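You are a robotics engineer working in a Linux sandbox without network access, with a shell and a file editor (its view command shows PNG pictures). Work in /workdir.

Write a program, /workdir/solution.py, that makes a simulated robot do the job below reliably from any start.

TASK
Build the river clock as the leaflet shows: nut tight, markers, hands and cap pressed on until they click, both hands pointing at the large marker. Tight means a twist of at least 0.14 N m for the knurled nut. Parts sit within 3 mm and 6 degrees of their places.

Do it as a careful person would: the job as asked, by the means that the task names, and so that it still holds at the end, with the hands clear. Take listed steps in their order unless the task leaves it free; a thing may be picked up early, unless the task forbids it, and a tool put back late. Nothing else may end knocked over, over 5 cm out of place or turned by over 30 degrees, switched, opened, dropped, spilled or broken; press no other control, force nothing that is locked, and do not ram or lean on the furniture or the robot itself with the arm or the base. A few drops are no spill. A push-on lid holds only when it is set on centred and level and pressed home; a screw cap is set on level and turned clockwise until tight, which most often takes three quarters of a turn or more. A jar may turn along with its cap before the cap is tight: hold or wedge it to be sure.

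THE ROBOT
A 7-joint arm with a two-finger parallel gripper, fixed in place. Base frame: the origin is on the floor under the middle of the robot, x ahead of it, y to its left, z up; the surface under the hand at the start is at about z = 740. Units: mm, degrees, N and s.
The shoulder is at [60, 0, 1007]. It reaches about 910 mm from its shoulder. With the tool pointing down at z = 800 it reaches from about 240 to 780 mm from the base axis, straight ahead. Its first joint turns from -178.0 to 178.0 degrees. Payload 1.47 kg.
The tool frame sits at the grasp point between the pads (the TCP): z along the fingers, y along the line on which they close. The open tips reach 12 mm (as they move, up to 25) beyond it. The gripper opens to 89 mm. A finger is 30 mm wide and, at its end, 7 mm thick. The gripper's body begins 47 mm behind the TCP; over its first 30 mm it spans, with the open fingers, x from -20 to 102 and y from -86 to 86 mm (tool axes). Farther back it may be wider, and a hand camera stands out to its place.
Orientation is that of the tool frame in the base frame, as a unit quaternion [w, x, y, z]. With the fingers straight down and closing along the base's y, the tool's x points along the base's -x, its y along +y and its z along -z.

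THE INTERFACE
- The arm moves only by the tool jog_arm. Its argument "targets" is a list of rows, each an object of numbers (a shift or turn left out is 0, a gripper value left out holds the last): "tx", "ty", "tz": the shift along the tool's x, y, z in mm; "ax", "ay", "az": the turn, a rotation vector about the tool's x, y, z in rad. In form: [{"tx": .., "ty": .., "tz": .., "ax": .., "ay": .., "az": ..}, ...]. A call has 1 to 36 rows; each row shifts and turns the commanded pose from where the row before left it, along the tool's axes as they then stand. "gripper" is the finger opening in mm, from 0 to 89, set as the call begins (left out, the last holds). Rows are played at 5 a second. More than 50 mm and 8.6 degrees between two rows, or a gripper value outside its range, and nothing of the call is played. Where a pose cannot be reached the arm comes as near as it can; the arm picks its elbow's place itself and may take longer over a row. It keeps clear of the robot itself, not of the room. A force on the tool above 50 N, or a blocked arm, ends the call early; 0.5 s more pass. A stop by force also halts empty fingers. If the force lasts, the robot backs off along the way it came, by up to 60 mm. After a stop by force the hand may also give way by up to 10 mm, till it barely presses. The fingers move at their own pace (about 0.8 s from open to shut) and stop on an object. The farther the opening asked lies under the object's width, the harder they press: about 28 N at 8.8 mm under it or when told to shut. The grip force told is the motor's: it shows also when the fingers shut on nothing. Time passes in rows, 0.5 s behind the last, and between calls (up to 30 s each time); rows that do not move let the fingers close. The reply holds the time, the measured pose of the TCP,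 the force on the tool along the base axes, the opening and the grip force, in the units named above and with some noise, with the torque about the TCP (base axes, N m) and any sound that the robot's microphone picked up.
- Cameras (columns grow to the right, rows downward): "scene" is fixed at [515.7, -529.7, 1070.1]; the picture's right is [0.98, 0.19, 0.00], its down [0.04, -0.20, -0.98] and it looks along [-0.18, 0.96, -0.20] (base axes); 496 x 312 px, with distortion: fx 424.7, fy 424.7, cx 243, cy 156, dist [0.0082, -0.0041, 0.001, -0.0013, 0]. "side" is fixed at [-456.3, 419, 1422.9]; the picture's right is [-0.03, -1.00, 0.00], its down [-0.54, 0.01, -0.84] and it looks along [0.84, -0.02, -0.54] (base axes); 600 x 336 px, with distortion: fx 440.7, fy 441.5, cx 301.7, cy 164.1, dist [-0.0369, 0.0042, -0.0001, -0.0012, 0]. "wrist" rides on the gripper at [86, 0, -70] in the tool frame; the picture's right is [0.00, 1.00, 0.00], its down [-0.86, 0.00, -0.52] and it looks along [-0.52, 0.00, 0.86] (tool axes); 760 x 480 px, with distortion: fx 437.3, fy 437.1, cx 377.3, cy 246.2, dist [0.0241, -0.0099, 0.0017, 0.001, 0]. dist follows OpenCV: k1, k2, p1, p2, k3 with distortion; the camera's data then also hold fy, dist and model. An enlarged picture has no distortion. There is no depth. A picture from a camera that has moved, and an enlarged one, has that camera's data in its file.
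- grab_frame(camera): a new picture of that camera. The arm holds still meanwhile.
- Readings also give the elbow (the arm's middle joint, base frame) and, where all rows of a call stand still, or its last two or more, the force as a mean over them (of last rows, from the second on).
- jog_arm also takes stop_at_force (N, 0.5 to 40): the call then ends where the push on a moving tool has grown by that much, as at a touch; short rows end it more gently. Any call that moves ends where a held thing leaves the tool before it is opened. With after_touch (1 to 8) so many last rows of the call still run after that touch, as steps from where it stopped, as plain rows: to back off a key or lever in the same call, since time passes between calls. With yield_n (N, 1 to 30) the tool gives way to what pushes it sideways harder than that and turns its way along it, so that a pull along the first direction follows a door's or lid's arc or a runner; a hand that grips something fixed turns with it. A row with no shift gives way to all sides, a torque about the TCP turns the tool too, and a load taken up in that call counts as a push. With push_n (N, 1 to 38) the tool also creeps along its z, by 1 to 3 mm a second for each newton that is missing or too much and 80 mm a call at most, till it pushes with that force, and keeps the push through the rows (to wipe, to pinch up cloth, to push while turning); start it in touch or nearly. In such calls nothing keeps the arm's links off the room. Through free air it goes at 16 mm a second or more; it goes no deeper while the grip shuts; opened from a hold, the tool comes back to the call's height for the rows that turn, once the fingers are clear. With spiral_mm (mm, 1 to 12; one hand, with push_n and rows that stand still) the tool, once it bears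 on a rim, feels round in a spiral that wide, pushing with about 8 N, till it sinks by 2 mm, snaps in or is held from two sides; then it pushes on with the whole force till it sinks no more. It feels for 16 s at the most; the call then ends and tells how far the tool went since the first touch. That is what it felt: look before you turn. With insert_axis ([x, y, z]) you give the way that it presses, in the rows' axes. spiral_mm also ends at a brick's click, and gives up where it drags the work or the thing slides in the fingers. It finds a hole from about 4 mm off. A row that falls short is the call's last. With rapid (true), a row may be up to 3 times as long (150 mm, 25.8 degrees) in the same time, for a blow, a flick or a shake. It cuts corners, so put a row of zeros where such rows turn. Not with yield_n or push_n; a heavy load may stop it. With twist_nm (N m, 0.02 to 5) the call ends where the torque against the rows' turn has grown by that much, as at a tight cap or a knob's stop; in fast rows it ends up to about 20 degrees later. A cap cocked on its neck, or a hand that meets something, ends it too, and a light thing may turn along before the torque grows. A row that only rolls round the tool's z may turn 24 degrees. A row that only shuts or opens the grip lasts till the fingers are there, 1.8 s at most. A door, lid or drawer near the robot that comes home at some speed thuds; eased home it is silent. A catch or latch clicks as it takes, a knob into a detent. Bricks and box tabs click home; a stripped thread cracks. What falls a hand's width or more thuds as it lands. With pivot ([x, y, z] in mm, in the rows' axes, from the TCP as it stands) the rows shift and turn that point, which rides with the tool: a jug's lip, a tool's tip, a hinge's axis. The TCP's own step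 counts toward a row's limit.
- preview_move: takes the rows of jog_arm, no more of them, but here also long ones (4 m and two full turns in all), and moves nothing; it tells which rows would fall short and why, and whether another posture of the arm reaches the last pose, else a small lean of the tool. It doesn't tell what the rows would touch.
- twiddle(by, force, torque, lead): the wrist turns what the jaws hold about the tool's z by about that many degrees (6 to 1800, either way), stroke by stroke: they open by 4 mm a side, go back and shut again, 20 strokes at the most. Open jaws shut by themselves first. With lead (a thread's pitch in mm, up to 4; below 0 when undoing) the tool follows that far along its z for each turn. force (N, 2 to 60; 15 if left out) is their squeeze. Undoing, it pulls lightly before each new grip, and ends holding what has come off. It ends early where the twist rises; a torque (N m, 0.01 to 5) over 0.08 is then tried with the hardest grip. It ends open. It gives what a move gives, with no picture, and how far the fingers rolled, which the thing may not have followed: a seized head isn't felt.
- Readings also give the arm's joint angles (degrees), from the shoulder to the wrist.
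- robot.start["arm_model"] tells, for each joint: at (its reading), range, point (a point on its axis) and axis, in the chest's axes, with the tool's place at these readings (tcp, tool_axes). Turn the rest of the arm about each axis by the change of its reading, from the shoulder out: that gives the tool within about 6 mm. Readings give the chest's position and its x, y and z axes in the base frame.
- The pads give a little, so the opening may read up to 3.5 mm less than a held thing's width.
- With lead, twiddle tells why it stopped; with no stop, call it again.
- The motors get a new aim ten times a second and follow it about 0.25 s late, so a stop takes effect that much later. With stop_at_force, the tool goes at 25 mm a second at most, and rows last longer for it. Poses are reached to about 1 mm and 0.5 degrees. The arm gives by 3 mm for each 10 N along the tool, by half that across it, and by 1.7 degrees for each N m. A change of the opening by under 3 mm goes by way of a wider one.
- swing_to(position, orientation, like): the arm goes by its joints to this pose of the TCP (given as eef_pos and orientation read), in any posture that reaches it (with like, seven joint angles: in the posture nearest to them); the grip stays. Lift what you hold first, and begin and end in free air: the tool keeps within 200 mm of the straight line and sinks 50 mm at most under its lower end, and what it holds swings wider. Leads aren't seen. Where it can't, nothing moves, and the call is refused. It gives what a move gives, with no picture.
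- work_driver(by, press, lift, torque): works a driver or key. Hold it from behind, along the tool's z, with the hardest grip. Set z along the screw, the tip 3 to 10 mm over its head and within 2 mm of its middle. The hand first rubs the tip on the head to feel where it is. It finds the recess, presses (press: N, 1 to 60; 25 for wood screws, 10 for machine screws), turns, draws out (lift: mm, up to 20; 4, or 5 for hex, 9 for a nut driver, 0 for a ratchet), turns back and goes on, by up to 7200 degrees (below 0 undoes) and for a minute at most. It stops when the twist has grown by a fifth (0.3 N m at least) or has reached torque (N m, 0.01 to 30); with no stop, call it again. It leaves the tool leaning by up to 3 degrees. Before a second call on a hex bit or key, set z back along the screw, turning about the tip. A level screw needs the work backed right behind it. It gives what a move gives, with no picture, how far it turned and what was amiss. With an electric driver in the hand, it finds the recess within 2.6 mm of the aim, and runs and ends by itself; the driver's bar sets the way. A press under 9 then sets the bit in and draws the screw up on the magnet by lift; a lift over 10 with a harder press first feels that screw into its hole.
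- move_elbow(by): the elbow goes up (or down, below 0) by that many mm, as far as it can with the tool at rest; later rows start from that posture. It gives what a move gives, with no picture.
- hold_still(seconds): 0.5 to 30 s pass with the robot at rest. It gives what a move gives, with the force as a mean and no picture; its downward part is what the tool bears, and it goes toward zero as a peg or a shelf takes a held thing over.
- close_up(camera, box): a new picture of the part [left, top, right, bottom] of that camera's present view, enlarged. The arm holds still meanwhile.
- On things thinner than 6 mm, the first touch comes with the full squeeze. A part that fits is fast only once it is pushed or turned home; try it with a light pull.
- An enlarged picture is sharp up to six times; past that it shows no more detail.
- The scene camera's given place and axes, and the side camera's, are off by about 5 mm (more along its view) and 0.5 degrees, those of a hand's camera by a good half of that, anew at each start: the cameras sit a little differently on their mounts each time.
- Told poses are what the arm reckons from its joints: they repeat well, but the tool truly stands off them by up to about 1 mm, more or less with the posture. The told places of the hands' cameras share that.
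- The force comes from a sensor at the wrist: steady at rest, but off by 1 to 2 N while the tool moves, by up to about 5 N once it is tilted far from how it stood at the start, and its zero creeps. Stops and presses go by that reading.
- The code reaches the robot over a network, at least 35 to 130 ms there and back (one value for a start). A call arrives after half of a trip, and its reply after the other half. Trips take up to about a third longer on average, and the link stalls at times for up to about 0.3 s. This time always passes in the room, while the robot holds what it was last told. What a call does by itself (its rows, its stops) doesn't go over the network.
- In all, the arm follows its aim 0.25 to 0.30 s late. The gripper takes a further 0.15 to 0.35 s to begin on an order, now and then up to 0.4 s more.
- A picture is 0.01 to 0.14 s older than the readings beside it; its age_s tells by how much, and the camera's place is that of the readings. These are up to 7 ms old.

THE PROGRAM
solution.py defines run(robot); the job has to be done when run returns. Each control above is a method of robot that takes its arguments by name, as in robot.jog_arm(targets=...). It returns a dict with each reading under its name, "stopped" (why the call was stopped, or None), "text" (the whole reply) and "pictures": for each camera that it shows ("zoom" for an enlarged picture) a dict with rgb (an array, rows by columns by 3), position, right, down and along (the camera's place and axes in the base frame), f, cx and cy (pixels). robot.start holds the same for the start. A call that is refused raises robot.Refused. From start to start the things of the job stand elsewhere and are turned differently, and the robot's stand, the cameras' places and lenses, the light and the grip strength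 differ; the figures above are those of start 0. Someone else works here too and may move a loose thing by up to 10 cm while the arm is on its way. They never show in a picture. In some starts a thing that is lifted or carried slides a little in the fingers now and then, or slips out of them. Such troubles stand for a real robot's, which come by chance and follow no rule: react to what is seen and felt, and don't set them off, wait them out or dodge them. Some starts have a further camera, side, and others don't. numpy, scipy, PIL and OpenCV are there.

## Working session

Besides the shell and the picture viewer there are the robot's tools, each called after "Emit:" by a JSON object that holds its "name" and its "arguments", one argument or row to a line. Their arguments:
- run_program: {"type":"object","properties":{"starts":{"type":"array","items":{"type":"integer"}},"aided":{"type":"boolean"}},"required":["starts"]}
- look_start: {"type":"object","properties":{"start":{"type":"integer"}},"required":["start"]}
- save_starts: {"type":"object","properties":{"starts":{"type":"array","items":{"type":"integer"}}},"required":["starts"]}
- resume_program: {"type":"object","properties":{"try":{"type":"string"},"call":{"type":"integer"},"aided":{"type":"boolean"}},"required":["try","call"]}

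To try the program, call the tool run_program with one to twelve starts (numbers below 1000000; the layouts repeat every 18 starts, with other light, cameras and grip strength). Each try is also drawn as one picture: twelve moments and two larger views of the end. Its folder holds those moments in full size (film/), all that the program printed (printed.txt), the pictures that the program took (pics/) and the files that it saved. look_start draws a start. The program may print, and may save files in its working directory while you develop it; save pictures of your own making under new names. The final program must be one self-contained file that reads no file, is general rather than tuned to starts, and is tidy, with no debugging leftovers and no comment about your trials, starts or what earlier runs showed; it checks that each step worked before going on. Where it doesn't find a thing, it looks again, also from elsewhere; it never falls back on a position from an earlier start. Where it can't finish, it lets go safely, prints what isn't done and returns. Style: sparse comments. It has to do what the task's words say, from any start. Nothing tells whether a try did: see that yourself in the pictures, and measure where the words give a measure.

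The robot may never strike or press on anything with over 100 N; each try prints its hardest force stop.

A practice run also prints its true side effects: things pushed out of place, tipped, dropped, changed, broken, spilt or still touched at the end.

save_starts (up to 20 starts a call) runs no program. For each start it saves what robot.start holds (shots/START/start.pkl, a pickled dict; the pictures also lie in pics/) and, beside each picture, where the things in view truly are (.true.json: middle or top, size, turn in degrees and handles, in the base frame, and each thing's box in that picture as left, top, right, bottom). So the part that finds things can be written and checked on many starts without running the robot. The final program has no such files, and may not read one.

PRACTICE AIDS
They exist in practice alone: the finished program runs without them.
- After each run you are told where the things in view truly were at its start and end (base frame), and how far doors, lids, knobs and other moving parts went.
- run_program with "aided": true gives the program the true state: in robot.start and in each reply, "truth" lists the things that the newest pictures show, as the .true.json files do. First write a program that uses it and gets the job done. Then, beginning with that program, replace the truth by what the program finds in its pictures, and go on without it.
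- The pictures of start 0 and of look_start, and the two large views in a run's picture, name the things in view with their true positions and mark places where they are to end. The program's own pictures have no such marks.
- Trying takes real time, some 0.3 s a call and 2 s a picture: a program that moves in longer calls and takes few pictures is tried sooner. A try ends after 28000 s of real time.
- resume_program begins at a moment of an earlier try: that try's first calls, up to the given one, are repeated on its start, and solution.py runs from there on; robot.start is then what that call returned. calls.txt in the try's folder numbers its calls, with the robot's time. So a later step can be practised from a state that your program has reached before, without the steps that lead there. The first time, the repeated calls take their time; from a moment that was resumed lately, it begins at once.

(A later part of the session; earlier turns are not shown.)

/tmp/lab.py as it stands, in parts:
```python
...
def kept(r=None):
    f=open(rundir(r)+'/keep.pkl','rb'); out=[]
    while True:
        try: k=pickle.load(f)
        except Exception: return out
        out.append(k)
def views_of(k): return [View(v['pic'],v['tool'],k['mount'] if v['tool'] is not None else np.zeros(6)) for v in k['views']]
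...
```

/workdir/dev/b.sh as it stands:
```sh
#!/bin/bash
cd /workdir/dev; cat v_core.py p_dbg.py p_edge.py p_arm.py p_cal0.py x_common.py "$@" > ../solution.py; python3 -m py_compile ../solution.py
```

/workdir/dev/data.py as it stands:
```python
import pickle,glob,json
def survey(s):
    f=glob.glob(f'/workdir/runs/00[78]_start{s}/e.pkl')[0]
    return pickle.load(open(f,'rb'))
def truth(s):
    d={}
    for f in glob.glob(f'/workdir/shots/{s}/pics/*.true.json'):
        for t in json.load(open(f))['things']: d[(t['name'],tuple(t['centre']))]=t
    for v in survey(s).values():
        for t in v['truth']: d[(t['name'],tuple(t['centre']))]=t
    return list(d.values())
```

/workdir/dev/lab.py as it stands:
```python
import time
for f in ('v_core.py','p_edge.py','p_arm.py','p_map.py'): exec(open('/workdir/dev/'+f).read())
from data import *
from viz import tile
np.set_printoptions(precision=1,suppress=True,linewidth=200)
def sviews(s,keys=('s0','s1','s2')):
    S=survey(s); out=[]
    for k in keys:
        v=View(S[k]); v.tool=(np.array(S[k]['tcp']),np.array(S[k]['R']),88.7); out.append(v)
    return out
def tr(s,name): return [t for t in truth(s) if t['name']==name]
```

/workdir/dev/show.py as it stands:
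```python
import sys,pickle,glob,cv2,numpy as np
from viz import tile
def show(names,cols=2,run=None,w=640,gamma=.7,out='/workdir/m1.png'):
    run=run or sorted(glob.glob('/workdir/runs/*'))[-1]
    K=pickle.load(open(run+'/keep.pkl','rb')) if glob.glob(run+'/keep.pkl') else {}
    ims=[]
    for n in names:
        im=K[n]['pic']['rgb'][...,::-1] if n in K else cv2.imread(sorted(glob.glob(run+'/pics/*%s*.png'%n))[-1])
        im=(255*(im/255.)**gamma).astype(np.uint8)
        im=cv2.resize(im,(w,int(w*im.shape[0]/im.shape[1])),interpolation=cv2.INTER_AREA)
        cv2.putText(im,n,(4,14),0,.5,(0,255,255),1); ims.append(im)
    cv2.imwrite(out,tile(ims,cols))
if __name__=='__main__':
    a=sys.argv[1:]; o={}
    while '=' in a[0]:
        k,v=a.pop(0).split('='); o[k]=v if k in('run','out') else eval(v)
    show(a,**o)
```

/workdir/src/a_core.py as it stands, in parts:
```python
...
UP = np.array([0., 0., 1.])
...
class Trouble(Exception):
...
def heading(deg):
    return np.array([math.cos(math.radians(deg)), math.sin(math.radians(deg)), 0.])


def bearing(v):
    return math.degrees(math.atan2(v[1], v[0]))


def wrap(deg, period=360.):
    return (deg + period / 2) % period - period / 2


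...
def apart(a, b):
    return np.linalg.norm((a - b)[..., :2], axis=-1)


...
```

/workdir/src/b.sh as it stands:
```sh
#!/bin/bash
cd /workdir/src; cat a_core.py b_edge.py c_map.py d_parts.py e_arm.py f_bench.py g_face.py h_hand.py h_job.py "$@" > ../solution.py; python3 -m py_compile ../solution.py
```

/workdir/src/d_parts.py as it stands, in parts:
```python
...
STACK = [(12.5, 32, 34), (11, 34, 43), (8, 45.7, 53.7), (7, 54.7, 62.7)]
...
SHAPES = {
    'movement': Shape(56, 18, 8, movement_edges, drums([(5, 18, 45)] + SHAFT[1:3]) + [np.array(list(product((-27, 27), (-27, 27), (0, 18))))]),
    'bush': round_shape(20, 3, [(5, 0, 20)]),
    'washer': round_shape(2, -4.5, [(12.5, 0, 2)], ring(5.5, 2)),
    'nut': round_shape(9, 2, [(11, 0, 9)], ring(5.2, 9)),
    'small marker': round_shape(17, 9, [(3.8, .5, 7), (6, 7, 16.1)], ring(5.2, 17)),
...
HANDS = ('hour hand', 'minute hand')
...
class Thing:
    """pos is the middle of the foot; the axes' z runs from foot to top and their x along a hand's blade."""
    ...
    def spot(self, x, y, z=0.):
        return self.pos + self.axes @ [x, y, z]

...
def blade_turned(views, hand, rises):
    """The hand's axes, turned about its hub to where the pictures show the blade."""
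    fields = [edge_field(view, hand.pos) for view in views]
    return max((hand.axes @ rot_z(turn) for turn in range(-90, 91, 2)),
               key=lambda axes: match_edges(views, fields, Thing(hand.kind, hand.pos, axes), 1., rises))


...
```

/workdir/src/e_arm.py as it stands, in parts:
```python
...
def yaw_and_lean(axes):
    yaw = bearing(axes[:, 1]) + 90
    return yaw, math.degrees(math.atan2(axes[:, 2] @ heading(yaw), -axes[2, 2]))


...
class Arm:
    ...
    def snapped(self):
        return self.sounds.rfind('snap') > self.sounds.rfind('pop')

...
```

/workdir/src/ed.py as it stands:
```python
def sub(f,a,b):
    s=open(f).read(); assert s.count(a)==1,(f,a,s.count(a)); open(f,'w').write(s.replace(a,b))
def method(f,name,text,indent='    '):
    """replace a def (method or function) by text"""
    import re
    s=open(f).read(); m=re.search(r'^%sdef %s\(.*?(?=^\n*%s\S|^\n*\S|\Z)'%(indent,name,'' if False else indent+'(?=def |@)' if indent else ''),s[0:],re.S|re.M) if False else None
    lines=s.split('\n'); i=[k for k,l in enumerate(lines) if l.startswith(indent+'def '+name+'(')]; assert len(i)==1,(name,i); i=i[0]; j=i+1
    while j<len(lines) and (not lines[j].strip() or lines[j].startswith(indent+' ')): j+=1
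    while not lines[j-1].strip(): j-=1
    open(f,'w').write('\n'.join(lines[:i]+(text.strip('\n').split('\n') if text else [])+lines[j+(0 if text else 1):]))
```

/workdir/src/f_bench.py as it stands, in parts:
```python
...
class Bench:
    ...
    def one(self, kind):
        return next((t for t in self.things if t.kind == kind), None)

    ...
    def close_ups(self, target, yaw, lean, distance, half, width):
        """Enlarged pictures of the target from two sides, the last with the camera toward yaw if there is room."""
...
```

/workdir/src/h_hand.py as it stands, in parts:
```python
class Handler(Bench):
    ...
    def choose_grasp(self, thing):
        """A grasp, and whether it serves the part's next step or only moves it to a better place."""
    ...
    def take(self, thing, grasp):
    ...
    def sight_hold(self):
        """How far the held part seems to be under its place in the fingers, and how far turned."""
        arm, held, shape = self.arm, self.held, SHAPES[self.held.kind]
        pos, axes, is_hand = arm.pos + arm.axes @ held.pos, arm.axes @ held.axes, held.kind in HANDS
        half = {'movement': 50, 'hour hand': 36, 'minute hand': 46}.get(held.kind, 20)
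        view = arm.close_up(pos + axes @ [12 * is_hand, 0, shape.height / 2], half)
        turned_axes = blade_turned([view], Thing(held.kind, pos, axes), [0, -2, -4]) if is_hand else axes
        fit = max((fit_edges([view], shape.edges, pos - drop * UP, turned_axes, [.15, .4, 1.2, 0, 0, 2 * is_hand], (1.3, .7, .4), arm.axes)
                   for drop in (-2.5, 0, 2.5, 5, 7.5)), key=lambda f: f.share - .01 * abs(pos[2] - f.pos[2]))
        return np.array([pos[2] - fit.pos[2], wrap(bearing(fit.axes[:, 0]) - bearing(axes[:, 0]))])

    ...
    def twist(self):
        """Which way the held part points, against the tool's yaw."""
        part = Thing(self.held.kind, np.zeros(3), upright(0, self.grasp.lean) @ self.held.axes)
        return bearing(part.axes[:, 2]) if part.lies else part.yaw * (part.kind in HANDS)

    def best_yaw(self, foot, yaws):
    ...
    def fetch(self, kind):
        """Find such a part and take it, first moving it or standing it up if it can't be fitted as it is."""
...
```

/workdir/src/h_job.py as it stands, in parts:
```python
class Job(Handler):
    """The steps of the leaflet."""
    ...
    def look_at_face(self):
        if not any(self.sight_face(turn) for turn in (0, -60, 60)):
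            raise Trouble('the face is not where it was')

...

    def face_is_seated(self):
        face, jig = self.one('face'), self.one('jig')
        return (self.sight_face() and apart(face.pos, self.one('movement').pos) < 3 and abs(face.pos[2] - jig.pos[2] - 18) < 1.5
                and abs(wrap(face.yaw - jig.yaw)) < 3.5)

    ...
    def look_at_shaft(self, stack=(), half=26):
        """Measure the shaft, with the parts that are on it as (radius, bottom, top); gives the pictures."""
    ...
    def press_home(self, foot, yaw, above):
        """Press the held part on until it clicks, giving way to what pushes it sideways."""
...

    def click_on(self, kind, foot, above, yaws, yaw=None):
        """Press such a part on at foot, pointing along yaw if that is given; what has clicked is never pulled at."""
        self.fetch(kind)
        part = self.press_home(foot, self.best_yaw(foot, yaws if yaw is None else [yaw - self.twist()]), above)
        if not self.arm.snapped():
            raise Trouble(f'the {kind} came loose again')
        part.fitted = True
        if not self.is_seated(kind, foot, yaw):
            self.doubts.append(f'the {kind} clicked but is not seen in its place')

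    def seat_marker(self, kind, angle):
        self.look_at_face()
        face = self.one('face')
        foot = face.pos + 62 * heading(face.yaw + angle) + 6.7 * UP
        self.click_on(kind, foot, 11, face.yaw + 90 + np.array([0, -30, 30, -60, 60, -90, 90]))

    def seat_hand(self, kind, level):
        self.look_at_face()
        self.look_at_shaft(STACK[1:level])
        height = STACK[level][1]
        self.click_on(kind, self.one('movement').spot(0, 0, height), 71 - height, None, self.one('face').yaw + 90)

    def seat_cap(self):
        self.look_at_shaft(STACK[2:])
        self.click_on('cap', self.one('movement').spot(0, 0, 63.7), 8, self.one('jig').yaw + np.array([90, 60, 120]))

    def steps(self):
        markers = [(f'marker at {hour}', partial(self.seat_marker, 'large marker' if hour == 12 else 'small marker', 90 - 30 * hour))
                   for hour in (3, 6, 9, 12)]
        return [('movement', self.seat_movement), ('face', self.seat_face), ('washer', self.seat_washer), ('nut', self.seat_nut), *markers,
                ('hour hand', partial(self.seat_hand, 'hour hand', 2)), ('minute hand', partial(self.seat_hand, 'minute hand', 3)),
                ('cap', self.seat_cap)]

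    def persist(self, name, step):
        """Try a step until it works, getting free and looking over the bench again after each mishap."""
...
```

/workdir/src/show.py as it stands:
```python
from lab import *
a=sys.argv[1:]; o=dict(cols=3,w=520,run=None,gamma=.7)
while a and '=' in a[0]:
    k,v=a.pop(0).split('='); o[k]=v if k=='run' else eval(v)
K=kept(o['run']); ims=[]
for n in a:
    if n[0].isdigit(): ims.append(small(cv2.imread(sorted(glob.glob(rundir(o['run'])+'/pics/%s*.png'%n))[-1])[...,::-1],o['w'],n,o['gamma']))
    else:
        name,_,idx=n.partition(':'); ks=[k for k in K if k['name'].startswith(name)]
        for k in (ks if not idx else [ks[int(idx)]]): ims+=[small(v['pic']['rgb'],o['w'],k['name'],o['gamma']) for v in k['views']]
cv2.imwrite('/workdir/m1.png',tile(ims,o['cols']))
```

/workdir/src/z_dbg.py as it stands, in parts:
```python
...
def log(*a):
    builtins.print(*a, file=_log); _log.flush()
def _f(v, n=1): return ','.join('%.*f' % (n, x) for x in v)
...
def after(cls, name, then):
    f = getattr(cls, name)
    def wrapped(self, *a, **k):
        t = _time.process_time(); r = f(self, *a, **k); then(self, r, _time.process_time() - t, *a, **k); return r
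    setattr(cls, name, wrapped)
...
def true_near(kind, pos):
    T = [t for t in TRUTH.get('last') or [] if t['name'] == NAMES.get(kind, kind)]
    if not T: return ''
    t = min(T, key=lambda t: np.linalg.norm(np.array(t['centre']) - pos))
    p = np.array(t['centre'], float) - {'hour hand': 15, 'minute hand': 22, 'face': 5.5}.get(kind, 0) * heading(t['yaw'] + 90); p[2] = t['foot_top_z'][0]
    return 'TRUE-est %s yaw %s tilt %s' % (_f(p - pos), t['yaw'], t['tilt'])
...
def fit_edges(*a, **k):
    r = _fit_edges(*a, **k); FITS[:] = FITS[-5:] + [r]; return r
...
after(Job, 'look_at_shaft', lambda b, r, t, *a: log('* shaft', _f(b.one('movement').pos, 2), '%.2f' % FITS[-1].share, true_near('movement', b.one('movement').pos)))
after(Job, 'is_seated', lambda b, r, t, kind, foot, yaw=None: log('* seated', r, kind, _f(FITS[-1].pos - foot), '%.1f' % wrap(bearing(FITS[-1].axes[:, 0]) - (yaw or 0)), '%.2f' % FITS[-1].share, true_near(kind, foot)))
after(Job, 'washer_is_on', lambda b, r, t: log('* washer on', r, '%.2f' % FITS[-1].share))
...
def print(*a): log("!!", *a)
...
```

```bash
cd /workdir/src; cat > /tmp/e1.py <<'EOF'
import sys; sys.path.insert(0,'/workdir/src')
from ed import *
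method('h_job.py','is_seated','''
    def is_seated(self, part):
        """Whether the part is seen in its place; the way that a hand points is measured as well."""
        is_hand, azimuth = part.kind in HANDS, self.one('jig').yaw + 90
        for turn in (0, -35):
            views = self.close_ups(part.middle, azimuth + turn, 0, 175, 55 if is_hand else 25, 50)
            axes = blade_turned(views, part, [0]) if is_hand else part.axes
            fit = fit_edges(views, SHAPES[part.kind].edges, part.pos, axes, [2, 2, 2, 0, 0, 3 * is_hand])
            if fit.share > .45 and np.linalg.norm(fit.pos - part.pos) < 3:
                part.axes = fit.axes
                return True
        return False
''')
method('h_job.py','click_on','''
    def click_on(self, foot, above, yaws):
        """Fit the held part at foot, with the gripper turned one of these ways."""
        part = self.press_home(foot, self.best_yaw(foot, yaws), above)
        if not self.arm.snapped():
            raise Trouble(f'the {part.kind} came loose again')
        part.fitted = True
        if not self.is_seated(part):
            self.doubts.append(f'the {part.kind} clicked but is not seen in its place')
''')
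method('h_job.py','seat_marker','''
    def seat_marker(self, kind, angle):
        self.look_at_face()
        face = self.one('face')
        foot, yaws = face.pos + 62 * heading(face.yaw + angle) + 6.7 * UP, face.yaw + 90 + np.array([0, -30, 30, -60, 60, -90, 90])
        self.fetch(kind)
        self.click_on(foot, 11, yaws)
''')
method('h_job.py','seat_hand','''
    def seat_hand(self, kind, level):
        """A hand that doesn't point at the large marker is taken off and set anew."""
        self.look_at_face()
        twelve, height = self.one('face').yaw + 90, STACK[level][1]
        for _ in range(3):
            hand = self.one(kind)
            if hand and hand.fitted:
                self.take(hand, self.choose_grasp(hand)[0])
            else:
                self.look_at_shaft(STACK[1:level])
                self.fetch(kind)
            self.click_on(self.one('movement').spot(0, 0, height), 71 - height, [twelve - self.twist()])
            error = abs(wrap(self.one(kind).yaw - twelve))
            if error < 3.5:
                return
        self.doubts.append(f'the {kind} points {error:.0f} degrees past the large marker')
''')
method('h_job.py','seat_cap','''
    def seat_cap(self):
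        self.look_at_shaft(STACK[2:])
        self.fetch('cap')
        self.click_on(self.one('movement').spot(0, 0, 63.7), 8, self.one('jig').yaw + np.array([90, 60, 120]))
''')
sub('z_dbg.py',"""after(Job, 'is_seated', lambda b, r, t, kind, foot, yaw=None: log('* seated', r, kind, _f(FITS[-1].pos - foot), '%.1f' % wrap(bearing(FITS[-1].axes[:, 0]) - (yaw or 0)), '%.2f' % FITS[-1].share, true_near(kind, foot)))""",
"""after(Job, 'is_seated', lambda b, r, t, p: log('* seated', r, p.kind, _f(FITS[-1].pos - p.pos), 'yaw-90 %.1f face %.1f' % (p.yaw - 90, b.one('face').yaw), '%.2f' % FITS[-1].share, true_near(p.kind, p.pos)))""")
EOF
python3 /tmp/e1.py
cat > z_mis.py <<'EOF'
_best_yaw = Job.best_yaw; _MIS = {'hour hand': 9, 'minute hand': -14}
def _by(b, foot, yaws):
    return _best_yaw(b, foot, yaws) + _MIS.pop(b.held.kind, 0)
Job.best_yaw = _by
EOF
./b.sh z_dbg.py z_mis.py; grep -n "block\|^\*\|^!!" ../runs/044_start163/log.txt | grep -v "^.*#" | cut -c1-170 | head -90
```

```text
12:* face True 173.70,493.09,764.00 -38.87 [8, 8, 8, 7] TRUE-est 0.8,-0.4,-0.0 yaw -39.0 tilt 0 mount -1.181,1.323,0.926,-0.089,0.041,0.009
17:    block 491.8,95.0,740.0 yaw 131.2  
30:* jig 377.75,350.17,751.36 -44.97
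33:* locate True movement 620.4,-60.6,738.8 46.6 axis 0.0,0.0,1.0 TRUE-est 0.6,-0.4,1.2 yaw 46.0 tilt 0
37:* hold movement 0.3,0.0,30.0 slide,turn 0.5,0.0 TRUE-est -0.1,-0.6,1.2 yaw 46.0 tilt 0
39:* took movement 620.4,-60.6,769.1 yaw 47 lean 0 w 56/69
41:!! movement: the arm stopped on its way: stopped in row 8: the held thing left the tool; the commanded pose is now the measured one
53:    block 476.3,113.7,740.0 yaw 133.4  
67:* locate True movement 576.8,28.2,738.8 43.3 axis 0.0,0.0,1.0 TRUE-est 0.2,-0.2,1.2 yaw 43.0 tilt 0
71:* hold movement -0.2,0.0,30.6 slide,turn 0.8,0.0 TRUE-est -0.2,-0.5,1.2 yaw 43.0 tilt 0
73:* took movement 576.8,28.2,769.1 yaw 313 lean 0 w 56/69
75:!! movement: the arm stopped on its way: stopped in row 25: the held thing left the tool; the commanded pose is now the measured one
87:    block 476.3,111.7,740.0 yaw 133.4  
100:* locate True movement 375.0,356.8,756.2 39.8 axis 0.1,-0.1,1.0 TRUE-est 3.0,-4.8,-4.2 yaw 130.0 tilt 8
104:* hold movement 5.5,-0.3,54.3 slide,turn -0.6,0.0 TRUE-est 1.6,-4.9,-4.2 yaw 130.0 tilt 8
106:* took movement 377.5,352.0,809.3 yaw 102 lean 0 w 10/23
113:* locate True movement 623.8,92.5,738.5 36.5 axis 0.0,0.0,1.0 TRUE-est 0.2,-0.5,1.5 yaw 36.0 tilt 0
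117:* hold movement 0.9,0.0,30.4 slide,turn 0.2,0.0 TRUE-est 0.2,-0.5,1.5 yaw 36.0 tilt 0
119:* took movement 623.8,92.5,768.8 yaw 37 lean 0 w 56/69
121:* hold movement 0.9,0.0,30.4 slide,turn 0.5,0.0 TRUE-est 0.2,0.3,1.5 yaw 45.0 tilt 0
124:* lowered -0.8 
130:* face True 173.58,493.25,763.90 -38.92 [8] TRUE-est 1.0,-0.5,0.1 yaw -39.0 tilt 0
131:* pinches 0.9s [(195, 1), (235, -1), (240, -1), (245, -1), (250, -1)]
136:* face True 173.46,493.25,763.84 -38.91 [7] TRUE-est 1.1,-0.5,0.2 yaw -39.0 tilt 0
145:* held face 195 1 offset -2.2,-0.0,1.6 yaw -46.3 TRUE-est 0.9,-0.8,-0.4 yaw -46.0 tilt 0 shaft -0.1,-0.1,0.0 ray 0.5,-0.9,0.0
155:* face True 379.43,350.19,769.93 -47.38 [7] TRUE-est 0.5,0.1,0.1 yaw -47.0 tilt 0
158:* shaft 378.96,350.00,751.36 0.84 TRUE-est 0.0,0.0,0.6 yaw 45.0 tilt 0
159:* washer on False 0.55
162:* locate True washer 533.8,52.6,765.5 0.0 axis 0.0,0.0,1.0 TRUE-est 0.2,-0.6,0.5 yaw -137.0 tilt 0
166:* hold washer -0.8,-0.0,21.2 slide,turn 1.2,0.0 TRUE-est 0.2,0.4,0.5 yaw -137.0 tilt 0
168:* took washer 533.8,52.6,786.6 yaw 403 lean 0 w 25/32
170:* hold washer -0.8,-0.0,21.2 slide,turn 1.0,0.0 TRUE-est 0.5,-0.4,0.5 yaw -135.0 tilt 0
174:* lowered 4.1 
179:* shaft 378.81,349.89,751.36 0.84 TRUE-est 0.2,0.1,0.6 yaw 45.0 tilt 0
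180:* washer on True 0.95
183:* shaft 378.83,350.02,751.36 0.67 TRUE-est 0.2,-0.0,0.6 yaw 45.0 tilt 0
184:* nut height None
187:* locate True nut 487.2,204.5,739.0 0.0 axis 0.0,0.0,1.0 TRUE-est 0.8,0.5,1.0 yaw 0.0 tilt 0
191:* hold nut 0.2,0.0,27.2 slide,turn 1.2,0.0 TRUE-est 0.9,0.3,1.0 yaw 1.0 tilt 0
193:* took nut 487.2,204.5,766.7 yaw 26 lean 0 w 22/35
195:* hold nut 0.2,0.0,27.2 slide,turn 1.6,0.0 TRUE-est 0.1,0.3,1.1 yaw 138.0 tilt 0
198:* lowered -0.4 
275:* twist 0.240
280:* shaft 378.43,350.06,751.36 0.68 TRUE-est 0.6,-0.1,0.6 yaw 45.0 tilt 0
281:* nut height 35.38077469108123
283:* face True 379.06,350.04,769.63 -47.90 [7] TRUE-est 0.9,0.3,0.4 yaw -48.0 tilt 0
285:* face True 379.22,349.86,769.85 -47.90 [7] TRUE-est 0.7,0.5,0.2 yaw -48.0 tilt 0
288:* locate True small marker 306.8,194.8,740.1 0.0 axis 0.0,0.0,1.0 TRUE-est 0.2,0.2,-0.1 yaw -53.0 tilt 0
292:* hold small marker -0.4,0.0,34.9 slide,turn 0.1,0.0 TRUE-est 0.2,0.2,-0.1 yaw -54.0 tilt 0
294:* took small marker 306.8,194.8,774.8 yaw 38 lean 0 w 12/25
296:* hold small marker -0.4,0.0,34.9 slide,turn 0.8,0.0 TRUE-est 0.0,0.3,-0.3 yaw -50.0 tilt 1
299:* lowered -0.4 snap
304:* seated True small marker -0.1,0.1,-0.9 0.0 0.76 TRUE-est 0.2,0.1,-0.5 yaw -50.0 tilt 0
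306:* face True 378.96,350.09,769.90 -47.75 [7] TRUE-est 1.0,0.2,0.1 yaw -48.0 tilt 0
309:* locate True cap 577.3,225.2,740.1 0.0 axis 0.0,0.0,1.0 TRUE-est 0.7,-0.2,-0.1 yaw 81.0 tilt 0
312:* locate True small marker 506.2,82.4,750.3 0.0 axis 0.0,0.0,1.0 TRUE-est -0.2,-0.4,-0.3 yaw -147.0 tilt 0
316:* hold small marker -0.3,-0.0,35.4 slide,turn 1.7,0.0 TRUE-est -0.2,-0.1,-0.3 yaw -147.0 tilt 0
318:* took small marker 506.2,82.4,785.0 yaw 10 lean 0 w 12/25
320:* hold small marker -0.3,-0.0,35.4 slide,turn 1.2,0.0 TRUE-est 0.3,-0.4,-0.2 yaw -115.0 tilt 0
324:* lowered -0.3 snap
329:* seated True small marker 0.1,0.1,-0.4 0.0 0.74 TRUE-est -0.1,0.6,-0.6 yaw -115.0 tilt 0
331:* face True 378.79,350.12,769.96 -47.86 [8] TRUE-est 0.1,0.2,0.0 yaw -48.0 tilt 0
334:* locate True large marker 339.5,118.1,740.2 -156.8 axis 0.0,0.0,1.0 TRUE-est 0.5,0.9,-0.2 yaw 1.0 tilt 0
337:* locate True small marker 446.3,8.9,740.4 0.0 axis 0.0,0.0,1.0 TRUE-est 0.7,0.1,-0.4 yaw 76.0 tilt 0
341:* hold small marker 0.2,0.0,34.8 slide,turn 1.1,0.0 TRUE-est 0.7,-0.2,-0.4 yaw 76.0 tilt 0
343:* took small marker 446.3,8.9,775.1 yaw 1 lean 0 w 12/25
345:!! marker at 9: the arm stopped on its way: stopped in row 9: the held thing left the tool; the commanded pose is now the measured one
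362:    block 476.3,111.7,740.0 yaw 133.4  
369:* face True 379.10,350.32,769.88 -47.83 [7] TRUE-est -0.2,0.0,0.1 yaw -48.0 tilt 0
372:* locate True small marker 432.2,61.8,740.2 0.0 axis 0.0,0.0,1.0 TRUE-est 0.8,0.2,-0.2 yaw 83.0 tilt 0
376:* hold small marker 0.2,-0.0,35.2 slide,turn 0.5,0.0 TRUE-est 0.8,0.4,-0.2 yaw 83.0 tilt 0
378:* took small marker 432.2,61.8,774.8 yaw 9 lean 0 w 12/25
380:* hold small marker 0.2,-0.0,35.2 slide,turn 1.2,0.0 TRUE-est 0.3,0.0,0.1 yaw 116.0 tilt 0
383:* lowered -0.4 snap
388:* seated True small marker -0.3,-0.2,-0.5 0.0 0.69 TRUE-est 0.5,-0.3,-0.6 yaw 116.0 tilt 0
390:* face True 378.58,350.46,769.66 -47.73 [8] TRUE-est 0.3,-0.1,0.3 yaw -48.0 tilt 0
393:* locate True large marker 339.8,118.9,740.4 0.0 axis 0.0,0.0,1.0 TRUE-est 0.2,0.1,-0.4 yaw 1.0 tilt 0
397:* hold large marker -0.1,-0.0,34.6 slide,turn 0.6,0.0 TRUE-est 0.1,0.3,-0.4 yaw 1.0 tilt 0
399:* took large marker 339.8,118.9,775.1 yaw 23 lean 0 w 16/29
401:* hold large marker -0.1,-0.0,34.6 slide,turn 0.7,0.0 TRUE-est 0.1,-0.3,-0.4 yaw 29.0 tilt 0
404:* lowered 0.2 snap
409:* seated True large marker 0.1,-0.1,-0.1 0.0 0.72 TRUE-est 0.5,-0.2,-0.4 yaw 29.0 tilt 0
411:* face True 378.76,350.40,769.99 -47.50 [7] TRUE-est 0.2,-0.1,0.0 yaw -48.0 tilt 0
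414:* shaft 377.95,349.91,751.36 0.71 TRUE-est 0.1,0.1,0.6 yaw 45.0 tilt 0
417:* locate True hour hand 533.1,145.6,739.9 6.0 axis 0.0,0.0,1.0 TRUE-est 0.9,-0.2,0.1 yaw -84.0 tilt 0
421:* hold hour hand -0.2,0.0,27.5 slide,turn 0.0,0.1 TRUE-est 0.9,-0.1,0.1 yaw -84.0 tilt 0
423:* took hour hand 533.1,145.6,767.1 yaw 6 lean 0 w 16/29
425:* hold hour hand -0.2,0.0,27.5 slide,turn -0.5,-0.5 TRUE-est 0.9,0.2,-0.1 yaw -48.0 tilt 0
428:* lowered -0.3 snap
433:* seated True hour hand 0.1,0.4,0.7 0.4 0.75 TRUE-est 0.1,0.9,-0.1 yaw -47.0 tilt 0
```

Emit:
{"name": "run_program", "arguments": {
  "starts": [171],
  "aided": true
}}

```text
start 171: the program ran to its end; ended at 828 s after 487 calls; force stops 0; side effects: none; picture: runs/046_start171/film.png
truly, at the start (base frame, mm): clock movement middle [690.0, 62.0, 774.0], turned -78.0 degrees; clock face middle [221.0, 460.0, 771.0], turned -47.0 degrees; washer middle [502.0, 57.0, 767.0], turned -140.0 degrees; large hour marker middle [475.0, 180.0, 748.0], turned -128.0 degrees; small hour marker middle [390.0, 56.0, 748.0], turned 145.0 degrees; small hour marker middle [557.0, 32.0, 748.0], turned -66.0 degrees; small hour marker middle [527.0, -24.0, 748.0], turned -13.0 degrees; knurled nut middle [466.0, 225.0, 744.0], turned -175.0 degrees; hour hand middle [562.0, 242.0, 744.0], turned 110.0 degrees; minute hand middle [656.0, 213.0, 744.0], turned 4.0 degrees; center cap middle [497.0, 182.0, 745.0], turned -138.0 degrees; drilled block middle [450.0, 118.0, 753.0], turned -50.0 degrees; leaflet middle [599.0, 477.0, 873.0], turned -47.0 degrees
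truly, at the end (base frame, mm): clock movement middle [378.0, 351.0, 786.0], turned -45.0 degrees; clock face middle [382.0, 355.0, 777.0], turned -45.0 degrees; washer middle [378.0, 351.0, 785.0], turned -136.0 degrees; large hour marker middle [422.0, 395.0, 785.0], turned 76.0 degrees; small hour marker middle [334.0, 307.0, 785.0], turned -179.0 degrees; small hour marker middle [422.0, 307.0, 785.0], turned -25.0 degrees; small hour marker middle [334.0, 395.0, 785.0], turned 34.0 degrees; knurled nut middle [378.0, 351.0, 790.0], turned 6.0 degrees; hour hand middle [389.0, 361.0, 802.0], turned -45.0 degrees; minute hand middle [394.0, 366.0, 811.0], turned -45.0 degrees; center cap middle [378.0, 351.0, 820.0], turned -128.0 degrees; leaflet middle [599.0, 477.0, 873.0], turned -47.0 degrees; drying rest middle [217.0, 456.0, 752.0], turned -59.0 degrees; drilled block middle [450.0, 118.0, 753.0], turned -50.0 degrees
```

```bash
cd /workdir; grep -n "^\*\|^!!" runs/046_start171/log.txt | tail -32 | cut -c1-190; echo; sed -n 38,42p runs/044_start163/log.txt | cut -c1-250;  sed -n 74,76p runs/044_start163/log.txt | cut -c1-250
```

```text
385:!! hour hand: the hour hand slid in the fingers
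411:* face True 377.83,350.72,769.91 -45.59 [8] TRUE-est 0.3,0.4,0.1 yaw -45.0 tilt 0
414:* shaft 378.09,350.17,751.40 0.70 TRUE-est -0.1,-0.2,0.6 yaw -45.0 tilt 0
417:* locate True hour hand 540.0,252.1,740.1 61.3 axis 0.0,0.0,1.0 TRUE-est -0.2,0.8,-0.1 yaw -29.0 tilt 0
421:* hold hour hand -0.4,-0.0,28.7 slide,turn -1.0,0.4 TRUE-est -0.0,0.7,-0.1 yaw -28.0 tilt 0
423:* took hour hand 540.0,252.1,768.8 yaw 39 lean 0 w 16/29
425:* hold hour hand -0.4,-0.0,28.7 slide,turn -0.2,0.2 TRUE-est -0.2,0.1,-0.3 yaw -45.0 tilt 0
428:* lowered 0.4 snap
433:* seated True hour hand -0.1,-0.0,0.1 yaw-90 -45.7 face -45.6 0.76 TRUE-est 0.3,0.2,-0.1 yaw -45.0 tilt 0
435:* face True 378.07,350.72,769.92 -45.51 [8] TRUE-est 0.0,0.4,0.1 yaw -45.0 tilt 0
438:* shaft 377.90,350.00,751.40 0.79 TRUE-est 0.1,1.0,0.6 yaw -45.0 tilt 0
441:* locate True minute hand 657.4,190.3,739.5 93.3 axis 0.0,0.0,1.0 TRUE-est 0.2,0.8,0.5 yaw 4.0 tilt 0
445:* hold minute hand 0.1,-0.0,28.7 slide,turn -0.9,-0.8 TRUE-est 0.1,0.9,0.5 yaw 4.0 tilt 0
447:* took minute hand 657.4,190.3,768.1 yaw 26 lean 0 w 14/27
449:* hold minute hand 0.1,-0.0,28.7 slide,turn 2.2,-37.9 TRUE-est 0.3,0.1,0.3 yaw -59.0 tilt 0
450:!! minute hand: the minute hand slid in the fingers
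476:* face True 377.82,350.78,769.87 -45.51 [8] TRUE-est 0.3,0.3,0.1 yaw -45.0 tilt 0
479:* shaft 378.02,350.16,751.40 0.78 TRUE-est -0.0,0.8,0.6 yaw -45.0 tilt 0
482:* locate True minute hand 539.9,251.9,739.9 61.5 axis 0.0,0.0,1.0 TRUE-est 0.8,0.7,0.1 yaw -28.0 tilt 0
486:* hold minute hand -1.0,0.0,29.1 slide,turn 0.4,0.4 TRUE-est 0.6,0.9,0.1 yaw -28.0 tilt 0
488:* took minute hand 539.9,251.9,768.6 yaw 39 lean 0 w 14/27
490:* hold minute hand -1.0,0.0,29.1 slide,turn 0.0,0.3 TRUE-est 0.4,0.5,0.3 yaw -45.0 tilt 0
495:* lowered 0.1 snap
501:* seated True minute hand 0.4,0.4,0.1 yaw-90 -45.7 face -45.5 0.77 TRUE-est 0.4,0.3,-0.1 yaw -45.0 tilt 0
504:* shaft 378.44,350.45,751.40 0.83 TRUE-est 0.6,0.5,0.6 yaw -45.0 tilt 0
507:* locate True cap 496.2,181.1,740.4 0.0 axis 0.0,0.0,1.0 TRUE-est 0.8,0.9,-0.4 yaw -138.0 tilt 0
511:* hold cap 0.0,-0.0,27.5 slide,turn -0.6,0.0 TRUE-est 0.7,1.0,-0.4 yaw -138.0 tilt 0
513:* took cap 496.2,181.1,767.6 yaw 23 lean 0 w 12/25
515:* hold cap 0.0,-0.0,27.5 slide,turn 1.4,0.0 TRUE-est -0.3,1.2,-1.7 yaw -128.0 tilt 0
520:* lowered 1.6 snap
526:* seated True cap -0.3,-0.2,0.7 yaw-90 -67.3 face -45.5 0.95 TRUE-est -0.4,0.5,-0.1 yaw -128.0 tilt 0
527:!! The clock is built.

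 #33 67 take<fetch 620.0,-60.2,782.9 y46.3,0.1 d -0.4,0.4,-0.2 F -0.1,0.5,-1.0 T -0.08,-0.03,-0.01 w 56.1 27 j 11,33,-19,106,15,44,-63
* took movement 620.4,-60.6,769.1 yaw 47 lean 0 w 56/69
 #34 69 go<lower 571.1,24.7,813.7 y46.3,0.1 d 193.5,-325.3,14.3 F 0.9,1.1,-0.8 T -0.12,0.07,-0.01 w 5.9 18 j 23,21,-21,118,11,42,-51 stopped in row 8: the held thing left the tool; the commanded pose is now the measured one
!! movement: the arm stopped on its way: stopped in row 8: the held thing left the tool; the commanded pose is now the measured one
 #35 70 grip<get_free 571.3,23.3,814.2 y46.1,0.1 d 0.2,-1.4,0.5 F -0.0,-0.3,0.2 T 0.03,0.00,0.00 w 5.9 27 j 23,21,-22,118,11,42,-51
 #54 111 go<lower 376.9,352.1,802.7 y45.4,0.4 d -1.0,1.8,2.7 F 1.1,-0.6,2.5 T 0.04,0.11,0.01 w 9.6 29 j 29,16,19,128,-9,37,9 stopped in row 25: the held thing left the tool; the commanded pose is now the measured one
!! movement: the arm stopped on its way: stopped in row 25: the held thing left the tool; the commanded pose is now the measured one
 #55 112 grip<get_free 376.7,352.2,802.7 y45.5,0.3 d -0.2,0.1,0.0 F 0.7,-0.6,2.9 T 0.03,0.10,0.01 w 9.6 28 j 29,16,19,128,-9,37,9
```

```bash
cd /workdir/src; grep -n "hold hour\|took hour" ../runs/046_start171/log.txt | cut -c1-170; python3 show.py cols=4 w=400 "hold hour" "hold minute"
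```

```text
380:* hold hour hand -0.3,-0.0,29.3 slide,turn -1.4,0.8 TRUE-est -0.2,0.7,0.2 yaw 110.0 tilt 1
382:* took hour hand 576.3,246.4,768.5 yaw -228 lean 0 w 16/29
384:* hold hour hand -0.3,-0.0,29.3 slide,turn 1.2,-48.8 TRUE-est -0.6,0.6,0.2 yaw -36.0 tilt 1
421:* hold hour hand -0.4,-0.0,28.7 slide,turn -1.0,0.4 TRUE-est -0.0,0.7,-0.1 yaw -28.0 tilt 0
423:* took hour hand 540.0,252.1,768.8 yaw 39 lean 0 w 16/29
425:* hold hour hand -0.4,-0.0,28.7 slide,turn -0.2,0.2 TRUE-est -0.2,0.1,-0.3 yaw -45.0 tilt 0
```

View /workdir/m1.png

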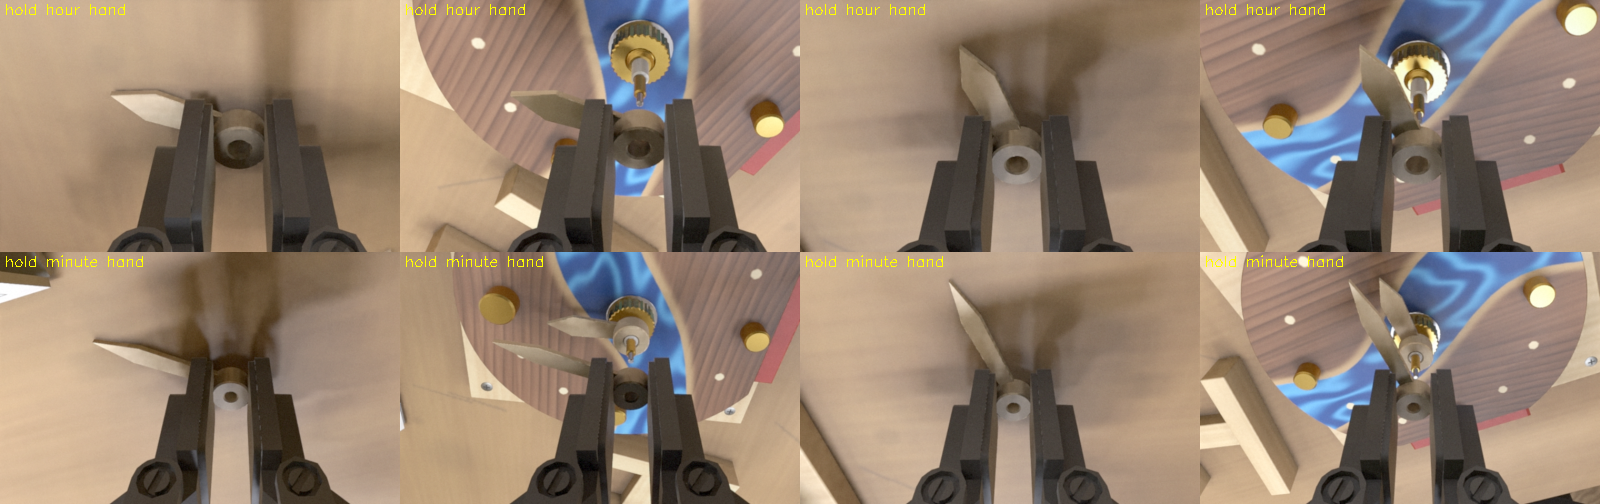

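```bash
cd /workdir/src; cat > t27.py <<'EOF'
from lab import *
for run in sorted(glob.glob('/workdir/runs/04[2346]_*')):
    for k in kept(run.split('/')[-1]):
        if not (k['name'].startswith('hold') and 'hand' in k['name']): continue
        kind=k['name'][5:]; v=views_of(k)[0]; tp,ta,w=v.tool; hp,ha=k['held']; pos,axes=tp+ta@hp,ta@ha
        T=[t for t in k['truth'] if t['name']==kind]
        true=wrap(T[0]['yaw']+90-bearing(axes[:,0])) if T else 999
        out=[]
        for ax in (axes,blade_turned([v],Thing(kind,pos,axes),[0,-2,-4])):
            f=max((fit_edges([v],SHAPES[kind].edges,pos-d*UP,ax,[.15,.4,1.2,0,0,2],(1.3,.7,.4),ta) for d in (-2.5,0,2.5,5,7.5)),key=lambda f:f.share-.01*abs(pos[2]-f.pos[2]))
            out.append('%6.1f %.2f'%(wrap(bearing(f.axes[:,0])-bearing(axes[:,0])),f.share))
        print(run[14:],kind[:4],'rel %4.0f'%wrap(bearing(axes[:,0])-yaw_and_lean(ta)[0]),'z%.0f'%pos[2],'true %5.1f'%true,'|',' | '.join(out))
EOF
python3 t27.py
```

```text
042_start108 hour rel  120 z740 true   9.9 |   -0.8 0.83 |   81.2 0.76
042_start108 hour rel    0 z741 true   0.1 |   -0.4 0.82 |   -0.4 0.82
042_start108 hour rel    0 z830 true   0.1 |   -0.5 0.87 |   -0.5 0.87
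042_start108 minu rel   -0 z739 true   0.3 |   -0.1 0.82 |   -0.1 0.82
042_start108 minu rel   -0 z831 true   0.5 |    0.1 0.77 |    0.1 0.77
042_start124 hour rel   -0 z740 true   0.3 |    0.2 0.88 |    0.2 0.88
042_start124 hour rel   -0 z830 true   0.7 |    0.4 0.84 |    0.4 0.84
042_start124 minu rel   44 z741 true  -0.6 |   -0.5 0.76 |   -0.3 0.76
042_start124 minu rel   -0 z740 true  -0.1 |   -0.4 0.86 |   -0.4 0.86
042_start124 minu rel   -0 z830 true  -0.8 |   -0.5 0.83 |   -0.5 0.83
043_start1 hour rel    0 z740 true  -0.0 |   -0.0 0.87 |   -0.0 0.87
043_start1 hour rel   -0 z740 true  -0.5 |   -0.4 0.87 |   -0.4 0.87
043_start1 hour rel   -0 z831 true  -0.7 |   -0.4 0.84 |   -0.4 0.84
043_start1 minu rel   21 z741 true   0.5 |    0.1 0.75 |    0.1 0.75
043_start1 minu rel    0 z741 true  -0.2 |   -0.2 0.81 |   -0.2 0.81
043_start11 hour rel   -0 z741 true   0.0 |   -0.2 0.81 |   -0.2 0.81
043_start11 hour rel   87 z784 true  -0.5 |    0.0 0.81 |    0.0 0.81
043_start11 hour rel   -0 z741 true   0.1 |    0.2 0.82 |    0.2 0.82
043_start11 hour rel   -0 z830 true   0.2 |    0.6 0.87 |    0.6 0.87
043_start11 minu rel   20 z740 true   0.7 |    1.4 0.70 |    1.4 0.70
043_start11 minu rel   -0 z740 true  -0.7 |   -0.3 0.82 |   -0.3 0.82
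043_start11 minu rel   27 z740 true  -2.4 |   -2.1 0.68 |   -2.3 0.71
043_start11 minu rel    0 z740 true  -0.4 |    0.2 0.87 |    0.2 0.87
043_start11 minu rel    0 z830 true   0.0 |   -0.3 0.79 |   -0.3 0.79
044_start163 hour rel   -0 z740 true  -0.0 |    0.1 0.78 |    0.1 0.78
044_start163 hour rel   -0 z830 true  -0.3 |   -0.5 0.72 |   -0.5 0.72
044_start163 minu rel   21 z740 true   0.6 |    0.9 0.70 |    0.9 0.70
044_start163 minu rel    0 z740 true  -0.0 |    0.0 0.72 |    0.0 0.72
044_start163 minu rel    0 z830 true  -0.2 |   -0.3 0.71 |   -0.3 0.71
044_start166 hour rel    0 z740 true   0.4 |    0.2 0.74 |    0.2 0.74
044_start166 hour rel    0 z830 true  -0.1 |   -0.1 0.87 |   -0.1 0.87
044_start166 minu rel   21 z741 true   2.7 |    2.7 0.72 |    2.9 0.79
044_start166 minu rel    0 z741 true  -0.0 |   -0.1 0.89 |   -0.1 0.89
044_start166 minu rel    0 z831 true   0.0 |    0.1 0.84 |    0.1 0.84
044_start170 hour rel   69 z740 true  -0.6 |   -3.6 0.71 |   -6.1 0.69
044_start170 hour rel    0 z740 true  -0.4 |   -0.3 0.85 |   -0.3 0.85
044_start170 hour rel    0 z830 true   0.2 |   -0.4 0.82 |   -0.4 0.82
044_start170 minu rel   -0 z740 true  -0.5 |   -0.4 0.81 |   -0.4 0.81
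044_start170 minu rel   -0 z831 true   0.2 |   -0.2 0.76 |   -0.2 0.76
044_start171 hour rel  160 z739 true  -1.2 |   -2.4 0.70 |   -2.4 0.70
044_start171 hour rel    0 z740 true   0.1 |    0.4 0.79 |    0.4 0.79
044_start171 hour rel    0 z831 true  14.7 |    0.2 0.58 |   15.2 0.69
044_start171 minu rel   76 z741 true  -0.4 |   -0.0 0.73 |   -0.0 0.74
044_start171 minu rel    0 z740 true  -0.2 |   -0.1 0.76 |   -0.1 0.76
044_start171 minu rel    0 z831 true  14.0 |   -0.0 0.58 |   13.4 0.71
044_start176 hour rel   88 z740 true  -0.7 |    0.2 0.84 |   -3.5 0.78
044_start176 hour rel   -0 z741 true  -0.4 |   -0.4 0.82 |   -0.4 0.82
044_start176 hour rel   -0 z831 true  -0.1 |   -0.4 0.83 |   -0.4 0.83
044_start176 minu rel   -0 z740 true  -0.4 |   -0.2 0.70 |   -0.2 0.70
044_start176 minu rel   -0 z830 true   0.3 |    0.0 0.77 |    0.0 0.77
044_start177 hour rel    0 z741 true   0.0 |    0.0 0.84 |    0.0 0.84
044_start177 hour rel    0 z831 true   0.3 |   -0.1 0.85 |   -0.1 0.85
044_start177 minu rel    0 z741 true  -0.3 |   -0.1 0.80 |   -0.1 0.80
044_start177 minu rel    0 z831 true  -0.6 |    0.3 0.77 |    0.3 0.77
046_start171 hour rel   67 z740 true   0.1 |    0.8 0.75 |    0.8 0.75
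046_start171 hour rel   67 z831 true   0.4 |    1.0 0.70 |  -48.8 0.65
046_start171 hour rel   23 z740 true   0.7 |    0.4 0.71 |    0.4 0.71
046_start171 hour rel   23 z830 true   0.6 |    0.2 0.66 |    0.2 0.66
046_start171 minu rel   68 z739 true   0.7 |   -0.1 0.75 |   -0.8 0.63
046_start171 minu rel   68 z831 true   0.3 |   -0.4 0.71 |  -37.9 0.60
046_start171 minu rel   23 z740 true   0.5 |    0.4 0.74 |    0.4 0.74
046_start171 minu rel   23 z830 true   0.6 |    0.3 0.67 |    0.3 0.67
```

```bash
cd /workdir/src; cat > /tmp/e2.py <<'EOF'
import sys; sys.path.insert(0,'/workdir/src')
from ed import *
sub('h_hand.py',"""        turned_axes = blade_turned([view], Thing(held.kind, pos, axes), [0, -2, -4]) if is_hand else axes
        fit = max((fit_edges([view], shape.edges, pos - drop * UP, turned_axes, [.15, .4, 1.2, 0, 0, 2 * is_hand], (1.3, .7, .4), arm.axes)
                   for drop in (-2.5, 0, 2.5, 5, 7.5)), key=lambda f: f.share - .01 * abs(pos[2] - f.pos[2]))
""","""        turns = [axes, blade_turned([view], Thing(held.kind, pos, axes), [0, -2, -4])] if is_hand else [axes]
        fits = (fit_edges([view], shape.edges, pos - drop * UP, turn, [.15, .4, 1.2, 0, 0, 2 * is_hand], (1.3, .7, .4), arm.axes)
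                for drop, turn in product((-2.5, 0, 2.5, 5, 7.5), turns))
        fit = max(fits, key=lambda f: f.share - .01 * abs(pos[2] - f.pos[2]) - .03 * (1 - f.axes[:, 0] @ axes[:, 0]) ** .5)
""")
sub('h_hand.py',"- .03 * (1 - f.axes[:, 0] @ axes[:, 0]) ** .5)","- .04 * apart(f.axes[:, 0], axes[:, 0]))")
EOF
python3 /tmp/e2.py; ./b.sh z_dbg.py z_mis.py
```

```text
(no output)
```

Emit:
{"name": "run_program", "arguments": {
  "starts": [176],
  "aided": true
}}

```text
start 176: the program ran to its end; ended at 685 s after 414 calls; force stops 0; side effects: none; picture: runs/047_start176/film.png
truly, at the start (base frame, mm): clock movement middle [499.0, 338.0, 774.0], turned 114.0 degrees; clock face middle [178.0, 566.0, 771.0], turned -15.0 degrees; washer middle [392.0, 68.0, 767.0], turned -133.0 degrees; large hour marker middle [401.0, 334.0, 748.0], turned -143.0 degrees; small hour marker middle [374.0, 300.0, 748.0], turned -76.0 degrees; small hour marker middle [335.0, 121.0, 758.0], turned -133.0 degrees; small hour marker middle [392.0, 216.0, 748.0], turned 99.0 degrees; knurled nut middle [339.0, 256.0, 744.0], turned -32.0 degrees; hour hand middle [637.0, 366.0, 744.0], turned 29.0 degrees; minute hand middle [592.0, 309.0, 744.0], turned -70.0 degrees; center cap middle [488.0, 261.0, 745.0], turned -142.0 degrees; drilled block middle [333.0, 123.0, 753.0], turned -43.0 degrees
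truly, at the end (base frame, mm): clock movement middle [307.0, 421.0, 786.0], turned 45.0 degrees; clock face middle [311.0, 425.0, 777.0], turned -44.0 degrees; washer middle [307.0, 421.0, 785.0], turned -134.0 degrees; large hour marker middle [350.0, 466.0, 785.0], turned -142.0 degrees; small hour marker middle [352.0, 378.0, 785.0], turned -74.0 degrees; small hour marker middle [262.0, 464.0, 785.0], turned -110.0 degrees; small hour marker middle [264.0, 376.0, 785.0], turned 112.0 degrees; knurled nut middle [307.0, 421.0, 790.0], turned 82.0 degrees; hour hand middle [317.0, 432.0, 802.0], turned -44.0 degrees; minute hand middle [321.0, 437.0, 811.0], turned -41.0 degrees; center cap middle [307.0, 421.0, 820.0], turned -128.0 degrees; leaflet middle [491.0, 600.0, 873.0], turned -46.0 degrees; drying rest middle [176.0, 561.0, 752.0], turned -27.0 degrees; drilled block middle [333.0, 123.0, 753.0], turned -43.0 degrees
```

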